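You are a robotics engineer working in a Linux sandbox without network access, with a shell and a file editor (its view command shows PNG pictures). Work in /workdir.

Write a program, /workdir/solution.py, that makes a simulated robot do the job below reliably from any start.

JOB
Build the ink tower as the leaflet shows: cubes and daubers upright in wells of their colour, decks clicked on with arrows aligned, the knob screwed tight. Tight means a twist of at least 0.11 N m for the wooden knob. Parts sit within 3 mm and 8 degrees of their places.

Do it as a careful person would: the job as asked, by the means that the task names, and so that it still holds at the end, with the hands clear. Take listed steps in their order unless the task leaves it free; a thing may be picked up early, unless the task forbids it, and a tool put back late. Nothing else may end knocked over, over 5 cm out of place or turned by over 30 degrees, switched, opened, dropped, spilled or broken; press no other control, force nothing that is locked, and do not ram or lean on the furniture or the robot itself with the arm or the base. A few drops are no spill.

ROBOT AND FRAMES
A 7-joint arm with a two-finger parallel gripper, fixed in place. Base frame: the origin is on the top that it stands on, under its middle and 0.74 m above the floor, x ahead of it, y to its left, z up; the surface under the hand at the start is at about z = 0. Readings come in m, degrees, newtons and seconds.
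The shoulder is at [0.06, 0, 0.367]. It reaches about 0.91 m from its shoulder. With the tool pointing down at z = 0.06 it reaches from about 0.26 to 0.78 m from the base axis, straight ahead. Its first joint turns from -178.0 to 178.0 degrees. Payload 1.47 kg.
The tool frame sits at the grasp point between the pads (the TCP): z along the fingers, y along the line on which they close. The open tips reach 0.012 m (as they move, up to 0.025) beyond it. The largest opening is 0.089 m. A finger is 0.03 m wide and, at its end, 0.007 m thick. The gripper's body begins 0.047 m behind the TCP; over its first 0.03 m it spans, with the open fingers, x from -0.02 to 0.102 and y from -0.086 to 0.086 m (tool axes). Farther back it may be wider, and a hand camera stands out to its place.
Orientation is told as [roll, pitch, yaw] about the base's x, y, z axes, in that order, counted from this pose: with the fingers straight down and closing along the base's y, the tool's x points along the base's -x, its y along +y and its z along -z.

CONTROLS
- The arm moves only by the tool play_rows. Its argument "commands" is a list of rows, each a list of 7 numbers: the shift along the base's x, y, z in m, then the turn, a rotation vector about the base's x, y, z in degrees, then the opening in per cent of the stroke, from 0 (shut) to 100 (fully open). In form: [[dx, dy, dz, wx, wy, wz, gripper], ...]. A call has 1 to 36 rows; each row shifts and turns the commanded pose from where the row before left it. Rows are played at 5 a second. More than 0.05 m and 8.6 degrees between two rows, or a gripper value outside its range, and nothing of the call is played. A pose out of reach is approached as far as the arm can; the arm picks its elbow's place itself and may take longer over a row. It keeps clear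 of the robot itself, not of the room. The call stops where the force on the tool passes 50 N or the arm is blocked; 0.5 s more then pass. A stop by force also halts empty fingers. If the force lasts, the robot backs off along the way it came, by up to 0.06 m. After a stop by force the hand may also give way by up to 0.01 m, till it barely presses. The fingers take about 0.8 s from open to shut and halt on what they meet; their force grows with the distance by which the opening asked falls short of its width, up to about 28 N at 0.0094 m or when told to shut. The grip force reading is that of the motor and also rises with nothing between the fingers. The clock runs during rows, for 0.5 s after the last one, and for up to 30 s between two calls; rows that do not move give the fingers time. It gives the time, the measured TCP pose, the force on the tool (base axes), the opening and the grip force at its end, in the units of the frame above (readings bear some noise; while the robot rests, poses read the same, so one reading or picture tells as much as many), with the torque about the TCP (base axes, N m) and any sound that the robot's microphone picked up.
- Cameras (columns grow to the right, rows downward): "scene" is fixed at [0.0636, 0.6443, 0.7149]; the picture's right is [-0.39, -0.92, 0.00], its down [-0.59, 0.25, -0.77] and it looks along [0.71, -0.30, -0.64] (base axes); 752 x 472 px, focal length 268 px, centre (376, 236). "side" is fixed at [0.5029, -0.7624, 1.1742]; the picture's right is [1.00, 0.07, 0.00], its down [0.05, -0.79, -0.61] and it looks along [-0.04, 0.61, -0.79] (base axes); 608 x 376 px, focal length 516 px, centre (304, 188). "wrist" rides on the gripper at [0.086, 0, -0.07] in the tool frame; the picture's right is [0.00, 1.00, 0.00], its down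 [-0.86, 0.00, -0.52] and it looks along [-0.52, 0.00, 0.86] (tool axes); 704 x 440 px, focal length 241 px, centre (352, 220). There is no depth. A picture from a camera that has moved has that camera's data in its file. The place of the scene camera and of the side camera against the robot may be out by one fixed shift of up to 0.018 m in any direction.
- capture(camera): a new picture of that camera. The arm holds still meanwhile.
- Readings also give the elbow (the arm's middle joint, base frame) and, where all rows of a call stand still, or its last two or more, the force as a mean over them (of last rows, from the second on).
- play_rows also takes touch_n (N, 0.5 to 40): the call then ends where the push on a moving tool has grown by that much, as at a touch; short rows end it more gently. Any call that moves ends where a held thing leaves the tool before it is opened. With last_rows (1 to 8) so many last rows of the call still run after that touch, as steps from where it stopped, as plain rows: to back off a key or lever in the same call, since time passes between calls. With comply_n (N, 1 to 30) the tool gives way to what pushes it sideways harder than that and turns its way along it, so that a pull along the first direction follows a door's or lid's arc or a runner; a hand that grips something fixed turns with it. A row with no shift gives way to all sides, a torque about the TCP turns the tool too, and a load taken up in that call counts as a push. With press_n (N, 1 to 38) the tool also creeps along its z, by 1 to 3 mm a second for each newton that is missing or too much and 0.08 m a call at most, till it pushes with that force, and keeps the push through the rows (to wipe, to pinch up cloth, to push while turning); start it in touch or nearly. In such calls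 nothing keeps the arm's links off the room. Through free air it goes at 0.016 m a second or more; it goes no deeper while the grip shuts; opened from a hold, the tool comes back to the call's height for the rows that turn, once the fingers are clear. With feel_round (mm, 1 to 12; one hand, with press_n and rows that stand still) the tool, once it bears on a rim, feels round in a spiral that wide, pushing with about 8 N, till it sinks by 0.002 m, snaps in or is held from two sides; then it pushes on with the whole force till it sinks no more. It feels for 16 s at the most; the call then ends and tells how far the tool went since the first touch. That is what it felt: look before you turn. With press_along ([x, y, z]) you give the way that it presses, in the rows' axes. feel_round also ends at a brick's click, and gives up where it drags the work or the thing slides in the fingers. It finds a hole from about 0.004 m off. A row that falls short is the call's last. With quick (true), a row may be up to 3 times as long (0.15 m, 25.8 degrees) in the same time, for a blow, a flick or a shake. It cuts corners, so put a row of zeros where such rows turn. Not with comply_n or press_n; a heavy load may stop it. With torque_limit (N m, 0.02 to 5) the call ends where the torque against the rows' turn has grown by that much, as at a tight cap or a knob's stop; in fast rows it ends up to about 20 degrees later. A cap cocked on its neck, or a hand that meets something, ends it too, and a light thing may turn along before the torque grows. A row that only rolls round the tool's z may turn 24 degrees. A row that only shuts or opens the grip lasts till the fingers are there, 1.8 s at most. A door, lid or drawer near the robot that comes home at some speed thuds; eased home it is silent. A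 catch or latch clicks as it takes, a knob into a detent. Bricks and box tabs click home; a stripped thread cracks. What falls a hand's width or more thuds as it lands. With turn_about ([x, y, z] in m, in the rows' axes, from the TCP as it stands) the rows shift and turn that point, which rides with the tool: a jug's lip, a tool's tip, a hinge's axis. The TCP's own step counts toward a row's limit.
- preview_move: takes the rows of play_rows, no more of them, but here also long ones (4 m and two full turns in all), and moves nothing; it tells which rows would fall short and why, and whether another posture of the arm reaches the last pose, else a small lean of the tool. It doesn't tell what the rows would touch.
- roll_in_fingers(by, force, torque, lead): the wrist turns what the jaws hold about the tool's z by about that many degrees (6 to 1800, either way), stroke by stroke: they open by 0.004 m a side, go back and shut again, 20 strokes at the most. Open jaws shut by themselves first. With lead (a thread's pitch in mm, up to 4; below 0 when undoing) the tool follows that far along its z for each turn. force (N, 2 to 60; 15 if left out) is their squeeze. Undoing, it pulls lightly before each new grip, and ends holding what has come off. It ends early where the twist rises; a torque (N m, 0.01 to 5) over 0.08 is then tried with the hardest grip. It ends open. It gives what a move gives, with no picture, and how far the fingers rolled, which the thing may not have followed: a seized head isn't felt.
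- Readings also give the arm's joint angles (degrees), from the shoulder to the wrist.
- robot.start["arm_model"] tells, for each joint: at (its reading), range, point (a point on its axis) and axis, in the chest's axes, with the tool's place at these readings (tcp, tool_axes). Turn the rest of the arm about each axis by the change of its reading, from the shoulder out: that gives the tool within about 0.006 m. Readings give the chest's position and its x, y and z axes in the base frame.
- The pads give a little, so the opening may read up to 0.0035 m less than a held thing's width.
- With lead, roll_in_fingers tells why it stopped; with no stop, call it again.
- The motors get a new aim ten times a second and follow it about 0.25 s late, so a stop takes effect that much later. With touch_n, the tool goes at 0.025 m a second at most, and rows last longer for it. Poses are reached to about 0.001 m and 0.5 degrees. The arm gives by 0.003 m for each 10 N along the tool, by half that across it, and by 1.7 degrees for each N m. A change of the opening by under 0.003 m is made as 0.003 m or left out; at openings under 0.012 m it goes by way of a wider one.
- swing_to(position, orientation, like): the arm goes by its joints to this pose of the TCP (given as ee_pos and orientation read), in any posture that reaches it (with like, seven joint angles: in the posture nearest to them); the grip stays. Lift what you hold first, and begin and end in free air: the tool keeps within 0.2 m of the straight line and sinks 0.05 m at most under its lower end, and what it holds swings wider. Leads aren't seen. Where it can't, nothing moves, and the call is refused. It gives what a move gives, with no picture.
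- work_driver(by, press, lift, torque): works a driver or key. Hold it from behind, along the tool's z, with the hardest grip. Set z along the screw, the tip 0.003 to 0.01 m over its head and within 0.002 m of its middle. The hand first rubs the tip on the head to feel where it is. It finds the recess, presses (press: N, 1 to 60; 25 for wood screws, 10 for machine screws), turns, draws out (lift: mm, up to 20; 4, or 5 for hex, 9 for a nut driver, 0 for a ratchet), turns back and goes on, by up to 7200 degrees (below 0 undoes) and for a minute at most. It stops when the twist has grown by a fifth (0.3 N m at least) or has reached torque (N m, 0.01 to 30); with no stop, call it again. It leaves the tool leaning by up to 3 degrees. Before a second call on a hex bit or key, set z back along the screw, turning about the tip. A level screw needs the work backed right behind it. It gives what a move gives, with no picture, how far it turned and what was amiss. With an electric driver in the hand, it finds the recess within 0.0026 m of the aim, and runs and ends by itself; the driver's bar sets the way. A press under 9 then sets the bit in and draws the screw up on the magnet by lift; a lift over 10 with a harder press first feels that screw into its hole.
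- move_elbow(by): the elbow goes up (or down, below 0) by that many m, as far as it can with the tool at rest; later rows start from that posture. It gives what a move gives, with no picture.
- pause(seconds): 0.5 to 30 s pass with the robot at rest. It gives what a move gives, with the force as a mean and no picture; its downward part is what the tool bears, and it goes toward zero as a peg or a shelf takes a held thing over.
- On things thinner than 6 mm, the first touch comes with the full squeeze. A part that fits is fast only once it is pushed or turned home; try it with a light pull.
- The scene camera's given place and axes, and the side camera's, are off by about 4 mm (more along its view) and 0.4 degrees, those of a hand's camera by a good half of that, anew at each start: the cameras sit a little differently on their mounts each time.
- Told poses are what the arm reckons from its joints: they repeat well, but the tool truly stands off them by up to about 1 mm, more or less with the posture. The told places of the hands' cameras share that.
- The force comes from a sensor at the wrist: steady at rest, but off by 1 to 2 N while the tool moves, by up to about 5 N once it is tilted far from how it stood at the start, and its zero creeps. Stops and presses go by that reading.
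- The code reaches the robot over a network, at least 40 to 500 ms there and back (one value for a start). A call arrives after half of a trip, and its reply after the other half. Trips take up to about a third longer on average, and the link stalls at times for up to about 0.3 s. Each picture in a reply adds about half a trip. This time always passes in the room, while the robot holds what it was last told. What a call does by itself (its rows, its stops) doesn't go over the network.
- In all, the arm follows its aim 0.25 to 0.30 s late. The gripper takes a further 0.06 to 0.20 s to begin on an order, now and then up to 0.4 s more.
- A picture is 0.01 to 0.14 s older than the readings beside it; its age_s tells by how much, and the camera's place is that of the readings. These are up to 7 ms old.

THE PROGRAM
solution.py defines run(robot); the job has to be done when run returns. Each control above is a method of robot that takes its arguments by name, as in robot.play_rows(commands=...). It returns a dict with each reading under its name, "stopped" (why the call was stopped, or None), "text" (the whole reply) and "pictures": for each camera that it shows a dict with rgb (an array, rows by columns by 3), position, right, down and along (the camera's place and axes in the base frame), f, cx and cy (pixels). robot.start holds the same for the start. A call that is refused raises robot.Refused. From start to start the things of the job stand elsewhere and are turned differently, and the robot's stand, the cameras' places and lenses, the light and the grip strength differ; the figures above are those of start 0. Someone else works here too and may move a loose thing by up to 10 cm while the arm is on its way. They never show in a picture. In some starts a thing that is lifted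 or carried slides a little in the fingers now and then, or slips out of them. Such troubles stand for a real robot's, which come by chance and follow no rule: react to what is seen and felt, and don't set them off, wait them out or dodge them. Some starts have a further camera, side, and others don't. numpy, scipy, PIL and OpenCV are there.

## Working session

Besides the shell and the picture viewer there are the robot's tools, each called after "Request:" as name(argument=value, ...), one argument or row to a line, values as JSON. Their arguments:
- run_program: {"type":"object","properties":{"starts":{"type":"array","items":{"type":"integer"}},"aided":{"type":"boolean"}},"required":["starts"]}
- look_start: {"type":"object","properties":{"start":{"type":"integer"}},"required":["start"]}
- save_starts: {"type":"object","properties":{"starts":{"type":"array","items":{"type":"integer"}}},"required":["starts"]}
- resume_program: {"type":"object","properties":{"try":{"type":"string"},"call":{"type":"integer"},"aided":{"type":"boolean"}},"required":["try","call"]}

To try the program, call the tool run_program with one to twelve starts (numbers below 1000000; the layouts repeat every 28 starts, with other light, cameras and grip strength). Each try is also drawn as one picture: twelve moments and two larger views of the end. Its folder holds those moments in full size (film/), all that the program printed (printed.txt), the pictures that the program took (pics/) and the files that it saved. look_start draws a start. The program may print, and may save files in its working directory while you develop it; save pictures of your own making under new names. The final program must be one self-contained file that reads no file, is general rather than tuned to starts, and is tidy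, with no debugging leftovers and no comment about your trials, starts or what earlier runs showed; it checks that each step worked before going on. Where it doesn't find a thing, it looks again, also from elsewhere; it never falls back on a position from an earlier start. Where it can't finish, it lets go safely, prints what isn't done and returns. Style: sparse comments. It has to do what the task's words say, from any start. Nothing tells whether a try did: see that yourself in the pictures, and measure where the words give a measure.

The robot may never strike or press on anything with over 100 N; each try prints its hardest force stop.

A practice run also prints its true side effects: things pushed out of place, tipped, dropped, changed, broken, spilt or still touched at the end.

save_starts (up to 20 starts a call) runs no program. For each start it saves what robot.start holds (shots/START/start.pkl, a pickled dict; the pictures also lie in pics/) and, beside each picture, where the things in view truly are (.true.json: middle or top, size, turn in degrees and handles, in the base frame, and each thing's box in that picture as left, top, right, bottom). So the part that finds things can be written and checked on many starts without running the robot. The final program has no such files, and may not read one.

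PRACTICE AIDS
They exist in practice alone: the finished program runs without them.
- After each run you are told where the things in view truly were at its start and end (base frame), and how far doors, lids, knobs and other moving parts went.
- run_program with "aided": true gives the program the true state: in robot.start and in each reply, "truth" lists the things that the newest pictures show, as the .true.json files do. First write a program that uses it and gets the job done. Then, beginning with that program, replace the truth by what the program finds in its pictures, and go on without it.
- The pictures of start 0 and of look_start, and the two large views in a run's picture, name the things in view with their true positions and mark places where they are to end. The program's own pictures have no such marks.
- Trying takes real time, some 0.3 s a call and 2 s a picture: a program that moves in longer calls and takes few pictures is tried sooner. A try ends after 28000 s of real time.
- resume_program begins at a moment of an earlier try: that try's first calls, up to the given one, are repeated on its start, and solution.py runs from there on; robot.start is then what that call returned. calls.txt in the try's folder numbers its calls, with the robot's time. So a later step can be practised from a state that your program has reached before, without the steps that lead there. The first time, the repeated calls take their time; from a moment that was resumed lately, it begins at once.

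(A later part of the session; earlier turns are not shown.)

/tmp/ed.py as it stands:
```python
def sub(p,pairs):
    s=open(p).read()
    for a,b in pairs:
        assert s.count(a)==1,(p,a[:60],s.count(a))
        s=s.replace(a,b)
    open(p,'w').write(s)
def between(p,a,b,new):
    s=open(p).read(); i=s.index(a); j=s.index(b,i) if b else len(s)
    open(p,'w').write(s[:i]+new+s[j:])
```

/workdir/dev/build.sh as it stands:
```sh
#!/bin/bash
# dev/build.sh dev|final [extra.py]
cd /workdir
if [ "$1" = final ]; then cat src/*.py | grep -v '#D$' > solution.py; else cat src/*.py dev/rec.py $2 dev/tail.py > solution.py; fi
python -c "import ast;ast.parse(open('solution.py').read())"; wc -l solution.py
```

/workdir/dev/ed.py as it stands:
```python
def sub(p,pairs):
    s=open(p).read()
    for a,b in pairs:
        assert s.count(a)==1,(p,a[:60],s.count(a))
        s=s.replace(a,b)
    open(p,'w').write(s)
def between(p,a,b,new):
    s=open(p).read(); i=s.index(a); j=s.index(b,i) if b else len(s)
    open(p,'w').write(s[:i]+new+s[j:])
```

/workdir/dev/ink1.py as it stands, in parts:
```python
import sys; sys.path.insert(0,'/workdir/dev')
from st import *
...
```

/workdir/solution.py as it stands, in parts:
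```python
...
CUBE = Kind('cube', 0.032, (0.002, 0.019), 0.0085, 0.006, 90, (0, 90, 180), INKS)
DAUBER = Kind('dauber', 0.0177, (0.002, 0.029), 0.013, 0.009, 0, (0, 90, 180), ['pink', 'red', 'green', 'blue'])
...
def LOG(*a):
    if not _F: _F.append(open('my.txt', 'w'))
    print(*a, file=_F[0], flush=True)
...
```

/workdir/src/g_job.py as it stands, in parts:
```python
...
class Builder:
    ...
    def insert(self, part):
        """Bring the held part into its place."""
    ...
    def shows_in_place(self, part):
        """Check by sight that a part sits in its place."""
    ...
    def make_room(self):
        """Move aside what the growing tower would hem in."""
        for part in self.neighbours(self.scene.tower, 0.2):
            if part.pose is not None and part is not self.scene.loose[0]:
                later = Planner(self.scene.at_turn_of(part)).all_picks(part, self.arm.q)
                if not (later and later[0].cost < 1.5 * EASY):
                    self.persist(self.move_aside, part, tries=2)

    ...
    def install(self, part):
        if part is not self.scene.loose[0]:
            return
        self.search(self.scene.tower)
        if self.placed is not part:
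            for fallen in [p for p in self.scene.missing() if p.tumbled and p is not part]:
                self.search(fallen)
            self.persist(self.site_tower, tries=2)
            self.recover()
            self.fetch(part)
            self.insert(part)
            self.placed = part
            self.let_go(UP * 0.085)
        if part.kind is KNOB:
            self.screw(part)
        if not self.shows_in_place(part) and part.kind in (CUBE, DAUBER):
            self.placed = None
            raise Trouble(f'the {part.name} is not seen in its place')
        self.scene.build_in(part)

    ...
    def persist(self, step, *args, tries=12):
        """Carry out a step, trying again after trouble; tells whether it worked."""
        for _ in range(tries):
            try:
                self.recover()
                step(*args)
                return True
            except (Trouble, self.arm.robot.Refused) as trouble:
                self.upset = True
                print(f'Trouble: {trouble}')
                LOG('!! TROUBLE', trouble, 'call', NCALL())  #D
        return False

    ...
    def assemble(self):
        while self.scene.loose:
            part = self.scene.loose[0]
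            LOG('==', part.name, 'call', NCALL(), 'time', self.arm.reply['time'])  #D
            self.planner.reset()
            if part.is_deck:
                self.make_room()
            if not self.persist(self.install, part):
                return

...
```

```bash
cd /workdir && cat src/a_head.py; sed -n 1,145p src/c_models.py
```

```text
"""Builds the ink tower: cubes, decks, daubers and knob, in the leaflet's order.

Parts are found by matching solid models to the pictures, the hand camera is calibrated
on the tower base, and each step is checked by touch and by sight. Lengths are in metres.
"""
import copy
from collections import namedtuple

import cv2
import numpy as np
from scipy.spatial import ConvexHull
from scipy.spatial.transform import Rotation

MM = 0.001
UP = np.array([0.0, 0.0, 1.0])


class Trouble(Exception):
    """A step did not work out."""


class HemmedIn(Trouble):
    """The hand cannot get at a part."""


# ---------------------------------------------------------------- poses

def turn(axis, degrees):
    """Rotation matrices about x (0), y (1) or z (2)."""
    a = np.radians(degrees)
    i, j = (axis + 1) % 3, (axis + 2) % 3
    rot = np.zeros(np.shape(a) + (3, 3))
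    rot[..., axis, axis] = 1
    rot[..., i, i] = rot[..., j, j] = np.cos(a)
    rot[..., j, i] = np.sin(a)
    rot[..., i, j] = -np.sin(a)
    return rot


def pose(position=(0, 0, 0), rot=np.eye(3)):
    t = np.eye(4)
    t[:3, :3], t[:3, 3] = rot, position
    return t


def inverse(t):
    return pose(-t[:3, :3].T @ t[:3, 3], t[:3, :3].T)


def apply(t, points):
    return np.asarray(points) @ t[:3, :3].T + t[:3, 3]


def shifted(t, shift):
    return pose(t[:3, 3] + shift, t[:3, :3])


def twist(v):
    """The pose of a shift and a rotation vector."""
    return pose(v[:3], Rotation.from_rotvec(v[3:]).as_matrix())


def align(a, b):
    """The least rotations that take unit vectors a to b."""
    axis = np.cross(a, b)
    angle = np.arctan2(norm(axis), (a * b).sum(-1))
    return Rotation.from_rotvec(axis * (angle / (norm(axis) + 1e-12))[..., None]).as_matrix()


def arc(cosine):
    return np.degrees(np.arccos(np.clip(cosine, -1, 1)))


def heading(v):
    return np.degrees(np.arctan2(v[1], v[0]))


def wrap(degrees, period=360):
    return (degrees + period / 2) % period - period / 2


def norm(v):
    return np.linalg.norm(v, axis=-1)


# ---------------------------------------------------------------- models of the parts

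COLOURS = {
    'pink': (228, 150, 178), 'orange': (228, 165, 98), 'red': (222, 64, 60),
    'purple': (128, 72, 152), 'yellow': (236, 222, 80), 'green': (100, 165, 68),
    'teal': (48, 165, 165), 'blue': (72, 108, 192), 'wood': (228, 192, 130),
    'white': (224, 221, 215), 'grey': (160, 157, 155), 'black': (52, 48, 44),
    'table': (208, 192, 155)}
INKS = list(COLOURS)[:8]
CORNERS = np.array([(-1, -1), (1, -1), (1, 1), (-1, 1)])
WELL_PITCH = 0.029


def rectangle(half_x, half_y=None, centre=(0, 0)):
    return CORNERS * (half_x, half_y or half_x) + np.array(centre)


def rounded(half, radius):
    a = np.radians(np.arange(4)[:, None] * 90 + (180, 225, 270))
    return (CORNERS[:, None] * (half - radius) + radius * np.stack([np.cos(a), np.sin(a)], -1)).reshape(-1, 2)


def circle(radius, centre=(0, 0), sides=20):
    a = np.arange(sides) * 2 * np.pi / sides
    return radius * (1 + 3.3 / sides ** 2) * np.c_[np.cos(a), np.sin(a)] + centre


class Solid:
    """A convex slab between two heights, perhaps tapered or with a hole; given in mm."""

    def __init__(self, outline, z0, z1, colour, hole=None, taper=1.0, pale=0.0, sharp=True):
        self.name = colour
        self.colour = np.multiply(COLOURS[colour], 1 - pale) + 255 * pale
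        self.walls, points, tangents = [], [], []
        for ring in [outline] + ([] if hole is None else [hole]):
            low = np.c_[ring, np.full(len(ring), z0)] * MM
            high = np.c_[ring * taper, np.full(len(ring), z1)] * MM
            normals = np.cross(np.roll(low, -1, 0) - low, high - low)
            normals /= norm(normals)[:, None]
            self.walls.append(np.c_[normals, (normals * low).sum(1)])
            lines = [(high, np.roll(high, -1, 0))]
            if z1 - z0 > 0.5:
                lines += [(low, np.roll(low, -1, 0)), (low, high)]
            for a, b in (pair for starts, ends in lines for pair in zip(starts, ends)):
                count = max(1, int(norm(b - a) / 0.002))
                points.append(a + (b - a) * ((np.arange(count) + 0.5) / count)[:, None])
                tangents.append(np.tile((b - a) / norm(b - a), (count, 1)))
        self.walls[0] = np.vstack([self.walls[0], (0, 0, 1, z1 * MM), (0, 0, -1, -z0 * MM)])
        points, tangents = np.vstack(points), np.vstack(tangents)
        self.low, self.high = points.min(0), points.max(0)
        self.edges = np.c_[points, tangents][:len(points) if sharp else 0]

    def moved(self, shift, sharp):
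        twin = copy.copy(self)
        twin.walls = [np.c_[w[:, :3], w[:, 3] + w[:, :3] @ shift] for w in self.walls]
        twin.low, twin.high = self.low + shift, self.high + shift
        twin.edges = (self.edges + np.r_[shift, 0, 0, 0])[:None if sharp else 0]
        return twin

    def cast(self, origin, rays):
        """Where rays enter (inf if they miss), and the normals there."""
        spans = []
        for planes in self.walls:
            slope = rays @ planes[:, :3].T
            t = (planes[:, 3] - planes[:, :3] @ origin) / np.where(slope == 0, 1e-12, slope)
            spans.append((np.where(slope < 0, t, -np.inf), np.where(slope < 0, np.inf, t)))
        enter, leave = spans[0][0].max(1), spans[0][1].min(1)
        normal = self.walls[0][spans[0][0].argmax(1), :3]
        if len(spans) > 1:
            wall = spans[1][1].min(1)
            hollow = (spans[1][0].max(1) < enter) & (enter < wall)
            enter = np.where(hollow, wall, enter)
            normal[hollow] = -self.walls[1][spans[1][1].argmin(1)[hollow], :3]
        return np.where((enter < leave) & (enter > 0), enter, np.inf), normal


class Model:
    def __init__(self, solids, inks=()):
        self.solids, self.inks = solids, inks
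        self.edges = np.vstack([s.edges for s in solids])
        self.low = np.min([s.low for s in solids], 0)
        self.high = np.max([s.high for s in solids], 0)
        self.hull = self.edges[ConvexHull(self.edges[:, :3]).vertices, :3] if len(self.edges) else None
        self.centre, self.radius = (self.low + self.high) / 2, norm(self.high - self.low) / 2

    def plus(self, other, shift):
        """This model with another on it; only the topmost deck's edges are kept for measuring."""
        deck = len(other.inks) > 1
        solids = [s.moved(np.zeros(3), not deck) for s in self.solids]
        return Model(solids + [s.moved(shift, deck) for s in other.solids], other.inks if deck else self.inks)

    def distance(self, points):
        """A lower bound of the distance from the model."""
        return np.min([(points @ s.walls[0][:, :3].T - s.walls[0][:, 3]).max(-1) for s in self.solids], 0)

    def skin(self, rng, count=500):
        """Points spread over the surface, with their normals, the areas they stand for and their colours."""
        found, colours = [], np.array([s.colour for s in self.solids])
        for axis in np.vstack([np.eye(3), -np.eye(3)]):
            eye, span = self.centre + 5 * axis, (self.high - self.low) * (axis == 0)
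            rays = span * rng.uniform(-0.5, 0.5, (count, 3)) - 5 * axis
            enter, normals = (np.array(a) for a in zip(*(s.cast(eye, rays) for s in self.solids)))
            first, normal = enter.argmin(0), normals[enter.argmin(0), np.arange(count)]
            facing = normal @ axis
            i = np.flatnonzero((enter.min(0) < np.inf) & (facing >= abs(normal).max(1)))
            area = span[axis == 0].prod() / count / facing[i]
            found.append(np.c_[eye + rays[i] * enter.min(0)[i, None], normal[i], area, colours[first[i]]])
        points, normal, area, colour = np.split(rng.permutation(np.vstack(found)), [3, 6, 7], 1)
        return points, normal, area[:, 0], colour


def cube_model(ink):
    return Model([Solid(rounded(15.8, 2.4), 0, 10.5, 'black'), Solid(rounded(16, 2.4), 10.5, 18.1, ink),
                  Solid(rounded(15.8, 2.4), 18.1, 20.8, 'black'),
                  Solid(rectangle(14.5), 20.8, 20.85, ink, sharp=False),
                  Solid(rectangle(13.5), 20.85, 20.9, 'white', sharp=False),
                  Solid(circle(13.15), 20.9, 20.95, ink, pale=0.1)], [ink])


def dauber_model(ink):
    return Model([Solid(circle(8.75), 0, 30.6, ink), Solid(circle(7.8), 30.6, 35.6, ink, pale=0.2),
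                  Solid(circle(7.8), 35.6, 40, ink, taper=0.52, pale=0.2)], [ink])


def knob_model():
    return Model([Solid(circle(3.8), 0, 0.05, 'black', sharp=False), Solid(circle(8.7), 0.05, 11, 'wood'),
                  Solid(circle(9.5), 11, 14, 'wood', taper=15 / 9.5), Solid(circle(15), 14, 25, 'wood'),
                  Solid(circle(15), 25, 29, 'wood', taper=0.67)], ['wood'])


def deck_model(inks, floor, post, top, round_wells=False):
    solids = [Solid(rounded(50.8, 4), floor - 5, floor, 'white'),
              Solid(np.array([(0, -49.5), (7.3, -34), (-7.3, -34)]), floor, floor + 0.2, 'black'),
              Solid(rectangle(8.8), floor, post, 'white')]
    if floor > 5:
        solids.append(Solid(rounded(60, 8), 0, floor - 5, 'grey', sharp=False))
    solids.append(Solid(circle(4), post, top, 'grey') if round_wells else Solid(rectangle(5, 3.5), post, top, 'white'))
    for ink, at in zip(inks, CORNERS * WELL_PITCH / MM):
        if round_wells:
            solids.append(Solid(circle(13, at), floor, floor + 9, ink, hole=circle(9.7, at)))
        else:
            solids.append(Solid(rectangle(19.45, None, at), floor, floor + 5.9, ink, hole=rectangle(16.7, None, at)))
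    return Model(solids, inks)
```

```bash
cd /workdir && sed -n 1,234p src/d_vision.py
```

```text
# ---------------------------------------------------------------- pictures

def features(rgb):
    """Two colour contrasts and a little of the brightness."""
    r, g, b = np.moveaxis(np.asarray(rgb, np.float32), -1, 0)
    total = r + g + b + 90
    return np.stack([1.6 * (r - g) / total, (r + g - 2 * b) / (2 * total), 0.14 * np.log(total)], -1)


def hue_of(rgb):
    r, g, b = np.moveaxis(np.asarray(rgb, float), -1, 0)
    return np.degrees(np.arctan2(3 ** 0.5 * (g - b), 2 * r - g - b))


def chroma(rgb):
    return (rgb - np.mean(rgb, -1, keepdims=True)) / (np.max(rgb, -1, keepdims=True) + 5)


def ink_misfit(rgb, level, ink):
    """How far a colour seen at some level of light is from an ink: plain, in the table's shade or in glare."""
    colour = np.array(COLOURS[ink])
    looks = np.array([colour, colour * (0.7, 0.67, 0.6), np.minimum(1.3 * colour + 15, 255)])
    return (abs(wrap(hue_of(rgb) - hue_of(looks))) / 120 + abs(norm(chroma(rgb)) - norm(chroma(looks)))
            + 0.1 * abs(np.log((rgb.sum() + 1) / level / looks.sum(1)))).min()


def blur(image, sigma):
    return cv2.GaussianBlur(image, (0, 0), sigma)


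def sample(image, pixels):
    at = (pixels - 0.5).astype(np.float32)
    return cv2.remap(image, at[..., 0], at[..., 1], cv2.INTER_LINEAR, borderMode=cv2.BORDER_REPLICATE)


class View:
    """A picture from the hand with its camera's pose, its lighting, and what the hand hides in it."""

    def __init__(self, picture, tool, correction=np.eye(4), opening=STROKE):
        self.told = tool @ CAMERA_MOUNT
        self.camera = self.told @ correction
        self.f, self.centre = picture['f'], np.array([picture['cx'], picture['cy']])
        self.rgb = picture['rgb'].astype(np.float32)
        self.size = np.array(self.rgb.shape[1::-1])
        self.hand = [(hand_model(opening), tool)]
        self.measure_light()

    def measure_light(self):
        """The table top is the reference for colour and brightness."""
        small = cv2.resize(self.rgb, tuple(self.size // 4), interpolation=cv2.INTER_AREA)
        pixels = np.stack(np.meshgrid(*(np.arange(n) * 4 + 2.0 for n in self.size // 4)), -1)
        near = norm(self.ground(pixels)[..., :2] - (0.2, 0)) < 0.8
        value, hue = small.max(-1), hue_of(small)
        vivid = 1 - small.min(-1) / (value + 1)
        tan = near & (hue > 22) & (hue < 68) & (vivid > 0.13) & (vivid < 0.52) & (value > 80)
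        if tan.sum() < 100:
            tan = value >= np.median(value)
        unclipped = tan & (value < 250)
        typical = np.median(small[unclipped if unclipped.sum() > 200 else tan], 0)
        balance = typical / COLOURS['table']
        self.balance = balance / balance.mean()
        off = norm((features(small) - features(typical))[..., :2])
        weight = np.float32(tan & (off < np.where(value < 250, 0.035, 0.07)))[..., None] + 1e-9
        local = blur(small * weight, 5) + 0.02 * blur(small * weight, 20) + 1e-4 * typical
        local /= (blur(weight, 5) + 0.02 * blur(weight, 20) + 1e-4)[..., None]
        self.table = cv2.resize(local.astype(np.float32), tuple(self.size))
        self.contrast = features(self.rgb) - features(self.table)
        hidden = self.cast([], pixels.reshape(-1, 2))[2].reshape(value.shape) == 'hand'
        self.free = cv2.resize((~hidden).astype(np.float32), tuple(self.size))

    def table_at(self, pixel):
        return sample(self.table, np.reshape(pixel, (1, 1, 2)))[0, 0]

    def level(self, pixel):
        return self.table_at(pixel)[2] / self.balance[2] / COLOURS['table'][2]

    def lit(self, colours, pixel):
        """How model colours and the table should look near a pixel."""
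        return np.minimum(np.asarray(colours) * self.balance * self.level(pixel), 255), self.table_at(pixel)

    def project(self, points):
        c = apply(inverse(self.camera), points)
        return c[..., :2] / np.maximum(c[..., 2:], 1e-3) * self.f + self.centre, c[..., 2]

    def rays(self, pixels):
        flat = (pixels - self.centre) / self.f
        return flat @ self.camera[:3, :2].T + self.camera[:3, 2]

    def ground(self, pixels, height=0.0):
        rays = self.rays(pixels)
        return self.camera[:3, 3] + rays * (height - self.camera[2, 3]) / np.minimum(rays[..., 2:], -1e-3)

    def inside(self, pixels, margin=0):
        return ((pixels > margin) & (pixels < self.size - margin)).all(-1)

    def cast(self, bodies, pixels):
        """Depth, colour, colour name and body number of what lies at these pixels."""
        rays = self.rays(pixels)
        unit = rays / norm(rays)[:, None]
        depth, colour = np.full(len(rays), np.inf), np.tile(np.float32(COLOURS['table']), (len(rays), 1))
        name, owner = np.full(len(rays), 'table', 'U6'), np.full(len(rays), -1)
        for k, (model, t) in enumerate(bodies + self.hand):
            towards = apply(t, model.centre) - self.camera[:3, 3]
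            near = np.flatnonzero(towards @ towards - (unit @ towards) ** 2 < model.radius ** 2)
            if not len(near):
                continue
            origin, local = apply(inverse(t), self.camera[:3, 3]), rays[near] @ t[:3, :3]
            for solid in model.solids:
                enter, normal = solid.cast(origin, local)
                first = enter < depth[near]
                i = near[first]
                depth[i], owner[i], name[i] = enter[first], k, solid.name if k < len(bodies) else 'hand'
                colour[i] = solid.colour * (0.7 + 0.3 * normal[first] @ t[2, :3])[:, None]
        return depth, colour, name, owner

    def sees(self, model, t):
        """The share of a body's corners that lie in the open part of the picture."""
        box = np.where(np.indices((2, 2, 2)).reshape(3, -1).T, model.high, model.low)
        pixels, depth = self.project(apply(t, box))
        return np.mean((depth > 0.03) * self.inside(pixels) * sample(self.free, pixels[None])[0])

    def seeds(self, model, others, count):
        """Places on the table where the picture shows the model's colours."""
        grid = np.stack(np.meshgrid(*(np.arange(n) * 2 + 1.0 for n in self.size // 2)), -1)
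        rgb = cv2.resize(self.rgb, tuple(self.size // 2), interpolation=cv2.INTER_AREA) / self.balance
        hue, vivid = hue_of(rgb), (rgb.max(-1) - rgb.min(-1)) / (rgb.max(-1) + 30)
        differs = np.minimum(norm(sample(self.contrast, grid)[..., :2]) / 0.07, 1) ** 2
        deck = len(model.inks) > 1
        height = model.solids[-1].high[2] if deck else 0.017
        scale = model.radius * self.f / max(self.camera[2, 3] - height, 0.1) / 2
        points = self.ground(grid, height)
        level = sample(self.free, grid) * (norm(points[..., :2] - SHOULDER[:2]) < 1)
        for ink in model.inks:
            width = 10 if ink in ('wood', 'orange', 'yellow') else 22
            like = np.exp(-(wrap(hue - hue_of(COLOURS[ink])) / width) ** 2) * np.minimum(vivid / 0.25, 1) * differs
            level *= blur(np.float32(like), max(0.8, scale * (0.4 if deck else 0.2))) ** (1 / len(model.inks))
        span = 2 * int(max(2, scale * 0.4)) + 1
        peaks = (level >= cv2.dilate(level, np.ones((span, span)))) & (level > (0.003 if deck else 0.08))
        order = np.argsort(-level[peaks])
        unclaimed = self.cast(others, grid[peaks][order])[3] < 0
        return points[peaks][order][unclaimed][:count]

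    def paleness(self, points):
        """1 where the picture is white at these points, -1 where it shows bare table."""
        pixels, depth = self.project(points)
        seen = (depth > 0.05) * self.inside(pixels, 2) * (sample(self.free, pixels) > 0.99)
        rgb, contrast = sample(self.rgb, pixels) / self.balance, sample(self.contrast, pixels)
        white = (rgb.min(-1) > 0.86 * rgb.max(-1)) & (contrast[..., 2] > -0.08)
        return seen * np.where(white, 1.0, -1.0 * (norm(contrast[..., :2]) < 0.03))

    def match(self, model, poses, reach=0.0, others=()):
        """The best of these poses, each slid over the picture by up to reach, with its score."""
        middle, depth = self.project(apply(poses[0], model.centre))
        if depth < 0.03 or not self.inside(middle, -20):
            return None, poses[0]
        size = model.radius * self.f / depth * norm(self.rays(middle)) ** 0.7
        step = max(1.0, size / (26 if len(model.inks) > 1 else 14))
        half, slide = int(size / step * 1.1) + 2, int(np.ceil(reach * self.f / depth / step))
        offsets = np.arange(-half - slide, half + slide + 1) * step
        grid = middle + np.stack(np.meshgrid(offsets, offsets), -1)
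        inner = grid[slide:slide + 2 * half + 1, slide:slide + 2 * half + 1]
        valid = self.inside(grid) * np.float32(self.cast(list(others), grid.reshape(-1, 2))[0] > depth - model.radius * 0.5).reshape(grid.shape[:2])
        soft = 1.3 if len(poses) > 1 and len(model.inks) > 1 else 0.8
        seen = blur(sample(blur(self.contrast, 0.4 * step), grid) * valid[..., None], soft * 0.8)
        best = None, poses[0]
        for t in poses:
            _, colour, _, owner = self.cast([(model, t)] + list(others), inner.reshape(-1, 2))
            mine = (owner == 0).reshape(inner.shape[:2])
            colour, table = self.lit(colour, middle)
            drawn = blur(np.float32((features(colour) - features(table)).reshape(*mine.shape, 3) * mine[..., None]), soft)
            area = cv2.dilate(np.float32(mine), np.ones((5, 5))) * np.float32(owner <= 0).reshape(mine.shape)
            energy = (drawn ** 2).sum(-1) * area
            shown = cv2.matchTemplate(valid, energy, cv2.TM_CCORR)
            both = cv2.matchTemplate(seen, drawn * area[..., None], cv2.TM_CCORR)
            score = 2 * both / (shown + cv2.matchTemplate((seen ** 2).sum(-1), area, cv2.TM_CCORR) + 1e-6)
            score[shown <= 0.4 * energy.sum()] = -1
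            row, col = np.unravel_index(score.argmax(), score.shape)
            if score[row, col] > (-1 if best[0] is None else best[0]):
                centre = apply(t, model.centre)
                moved = self.ground(middle + step * np.array([col - slide, row - slide]), centre[2])
                best = float(score[row, col]), shifted(t, moved - centre if slide else 0)
        return best

    def ink_at(self, model, t, others, choices):
        """Which of these inks a one-coloured part shows."""
        middle, depth = self.project(apply(t, model.centre))
        offsets = np.linspace(-1, 1, 31) * model.radius * self.f / depth
        grid = (middle + np.stack(np.meshgrid(offsets, offsets), -1)).reshape(-1, 2)
        _, _, name, owner = self.cast([(model, t)] + list(others), grid)
        grid = grid[(owner == 0) & (name == model.inks[0]) & self.inside(grid)]
        if len(grid) < 5:
            return None
        rgb = sample(self.rgb, grid[None])[0] / self.balance
        apart = norm(chroma(rgb) - chroma(COLOURS['table']))
        seen = rgb[apart >= np.median(apart)].mean(0)
        return min(choices, key=lambda ink: ink_misfit(seen, self.level(middle), ink))

    def outline(self, model, t, others):
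        """Edge points of a model that should show, their normals and colour steps."""
        points = apply(t, model.edges[:, :3])
        pixels, depth = self.project(points)
        along = self.project(points + 1e-4 * model.edges[:, 3:] @ t[:3, :3].T)[0] - pixels
        normal = along[:, ::-1] * (-1, 1) / (norm(along)[:, None] + 1e-9)
        bodies = [(model, t)] + list(others)
        i = np.flatnonzero(self.inside(pixels, 5) & (depth > 0.02))
        i = i[self.cast(bodies, pixels[i])[0] > depth[i] - 0.0007]
        sides = [self.cast(bodies, pixels[i] + s * normal[i]) for s in (-1.2, -0.15, 0.15, 1.2)]
        step = sides[3][1] - sides[0][1]
        keep = (sides[1][2] != sides[2][2]) & (sides[0][2] == sides[1][2]) & (sides[2][2] == sides[3][2])
        keep &= (sides[0][2] != 'hand') & (sides[3][2] != 'hand') & (norm(step) > 25)
        return model.edges[i[keep], :3], normal[i[keep]], step[keep]

    def find_edges(self, points, normal, step, reach):
        """The pixels near these points where the picture makes such a step, and which were found."""
        pixels = self.project(points)[0]
        offsets = np.arange(-reach - 1, reach + 1.01, 0.25)
        profile = sample(self.rgb, pixels[:, None] + normal[:, None] * offsets[:, None]) / self.balance
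        wanted = step - 0.7 * step.mean(1, keepdims=True)
        level = np.einsum('nsc,nc->ns', profile, wanted) / (step * wanted).sum(1, keepdims=True)
        rise = level[:, 6:] - level[:, :-6]
        k = rise[:, 1:-1].argmax(1) + 1
        before, peak, after = (rise[np.arange(len(k)), k + d] for d in (-1, 0, 1))
        found = (peak >= before) & (peak >= after) & (peak > 0.2)
        shift = offsets[3:-3][k] + 0.125 * (before - after) / np.minimum(before - 2 * peak + after, -1e-6)
        return pixels + normal * (shift * found)[:, None], found

    def residuals(self, points, normal, target):
        """Pixel errors across the edges, and their gradients with the points."""
        pixels, depth = self.project(points)
        slope = np.c_[normal * self.f, -(normal * (pixels - self.centre)).sum(1)] / depth[:, None]
        return ((target - pixels) * normal).sum(1), slope @ self.camera[:3, :3].T

    def fit(self, model, guess, spread, others=(), axes=np.eye(3), reaches=(4, 3, 2, 1.5)):
        """Refine a pose; spread is its freedom in mm and degrees along and about the axes."""
```

```bash
cd /workdir && python - <<'E'
import sys; sys.path.insert(0,'/workdir/dev')
from ed import *
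sub('src/g_job.py',[
("""            except (Trouble, self.arm.robot.Refused) as trouble:
                self.upset = True
""","""            except Exception as trouble:  # a refused call or a failed fit must not leave the hand full either
                self.upset = True
                LOG('!! CRASH', _tb.format_exc()) if not isinstance(trouble, Trouble) else 0  #D
"""),
("""        if not self.shows_in_place(part) and part.kind in (CUBE, DAUBER):
""","""        # A deck or the knob has proved fast by now, which counts for more than a picture.
        if not self.shows_in_place(part) and part.kind in (CUBE, DAUBER):
"""),
("                self.make_room()\n","                self.persist(self.make_room, tries=1)\n"),
])
E
dev/build.sh final && cp solution.py /tmp/final_check.py && (python -m pyflakes /tmp/final_check.py 2>&1 | head; awk 'length>135' /tmp/final_check.py | wc -l; grep -n "LOG\|NCALL\|_tb" /tmp/final_check.py | head); dev/build.sh dev; grep -h -A1 "verify" runs/03[0-8]*/my.txt | grep -c . ; for f in runs/03[0-8]*/my.txt; do awk -v f=$f '/^==/{p=$2" "$3} /verify/{v=NR} /hunt/{if(v&&NR-v<14&&(p~/deck|knob/)&&$2" "$3==p)print f,p,$0}' $f; done | cut -c1-160
```

```text
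2156 solution.py
python3.13: No module named pyflakes
2
2260 solution.py
2537
```

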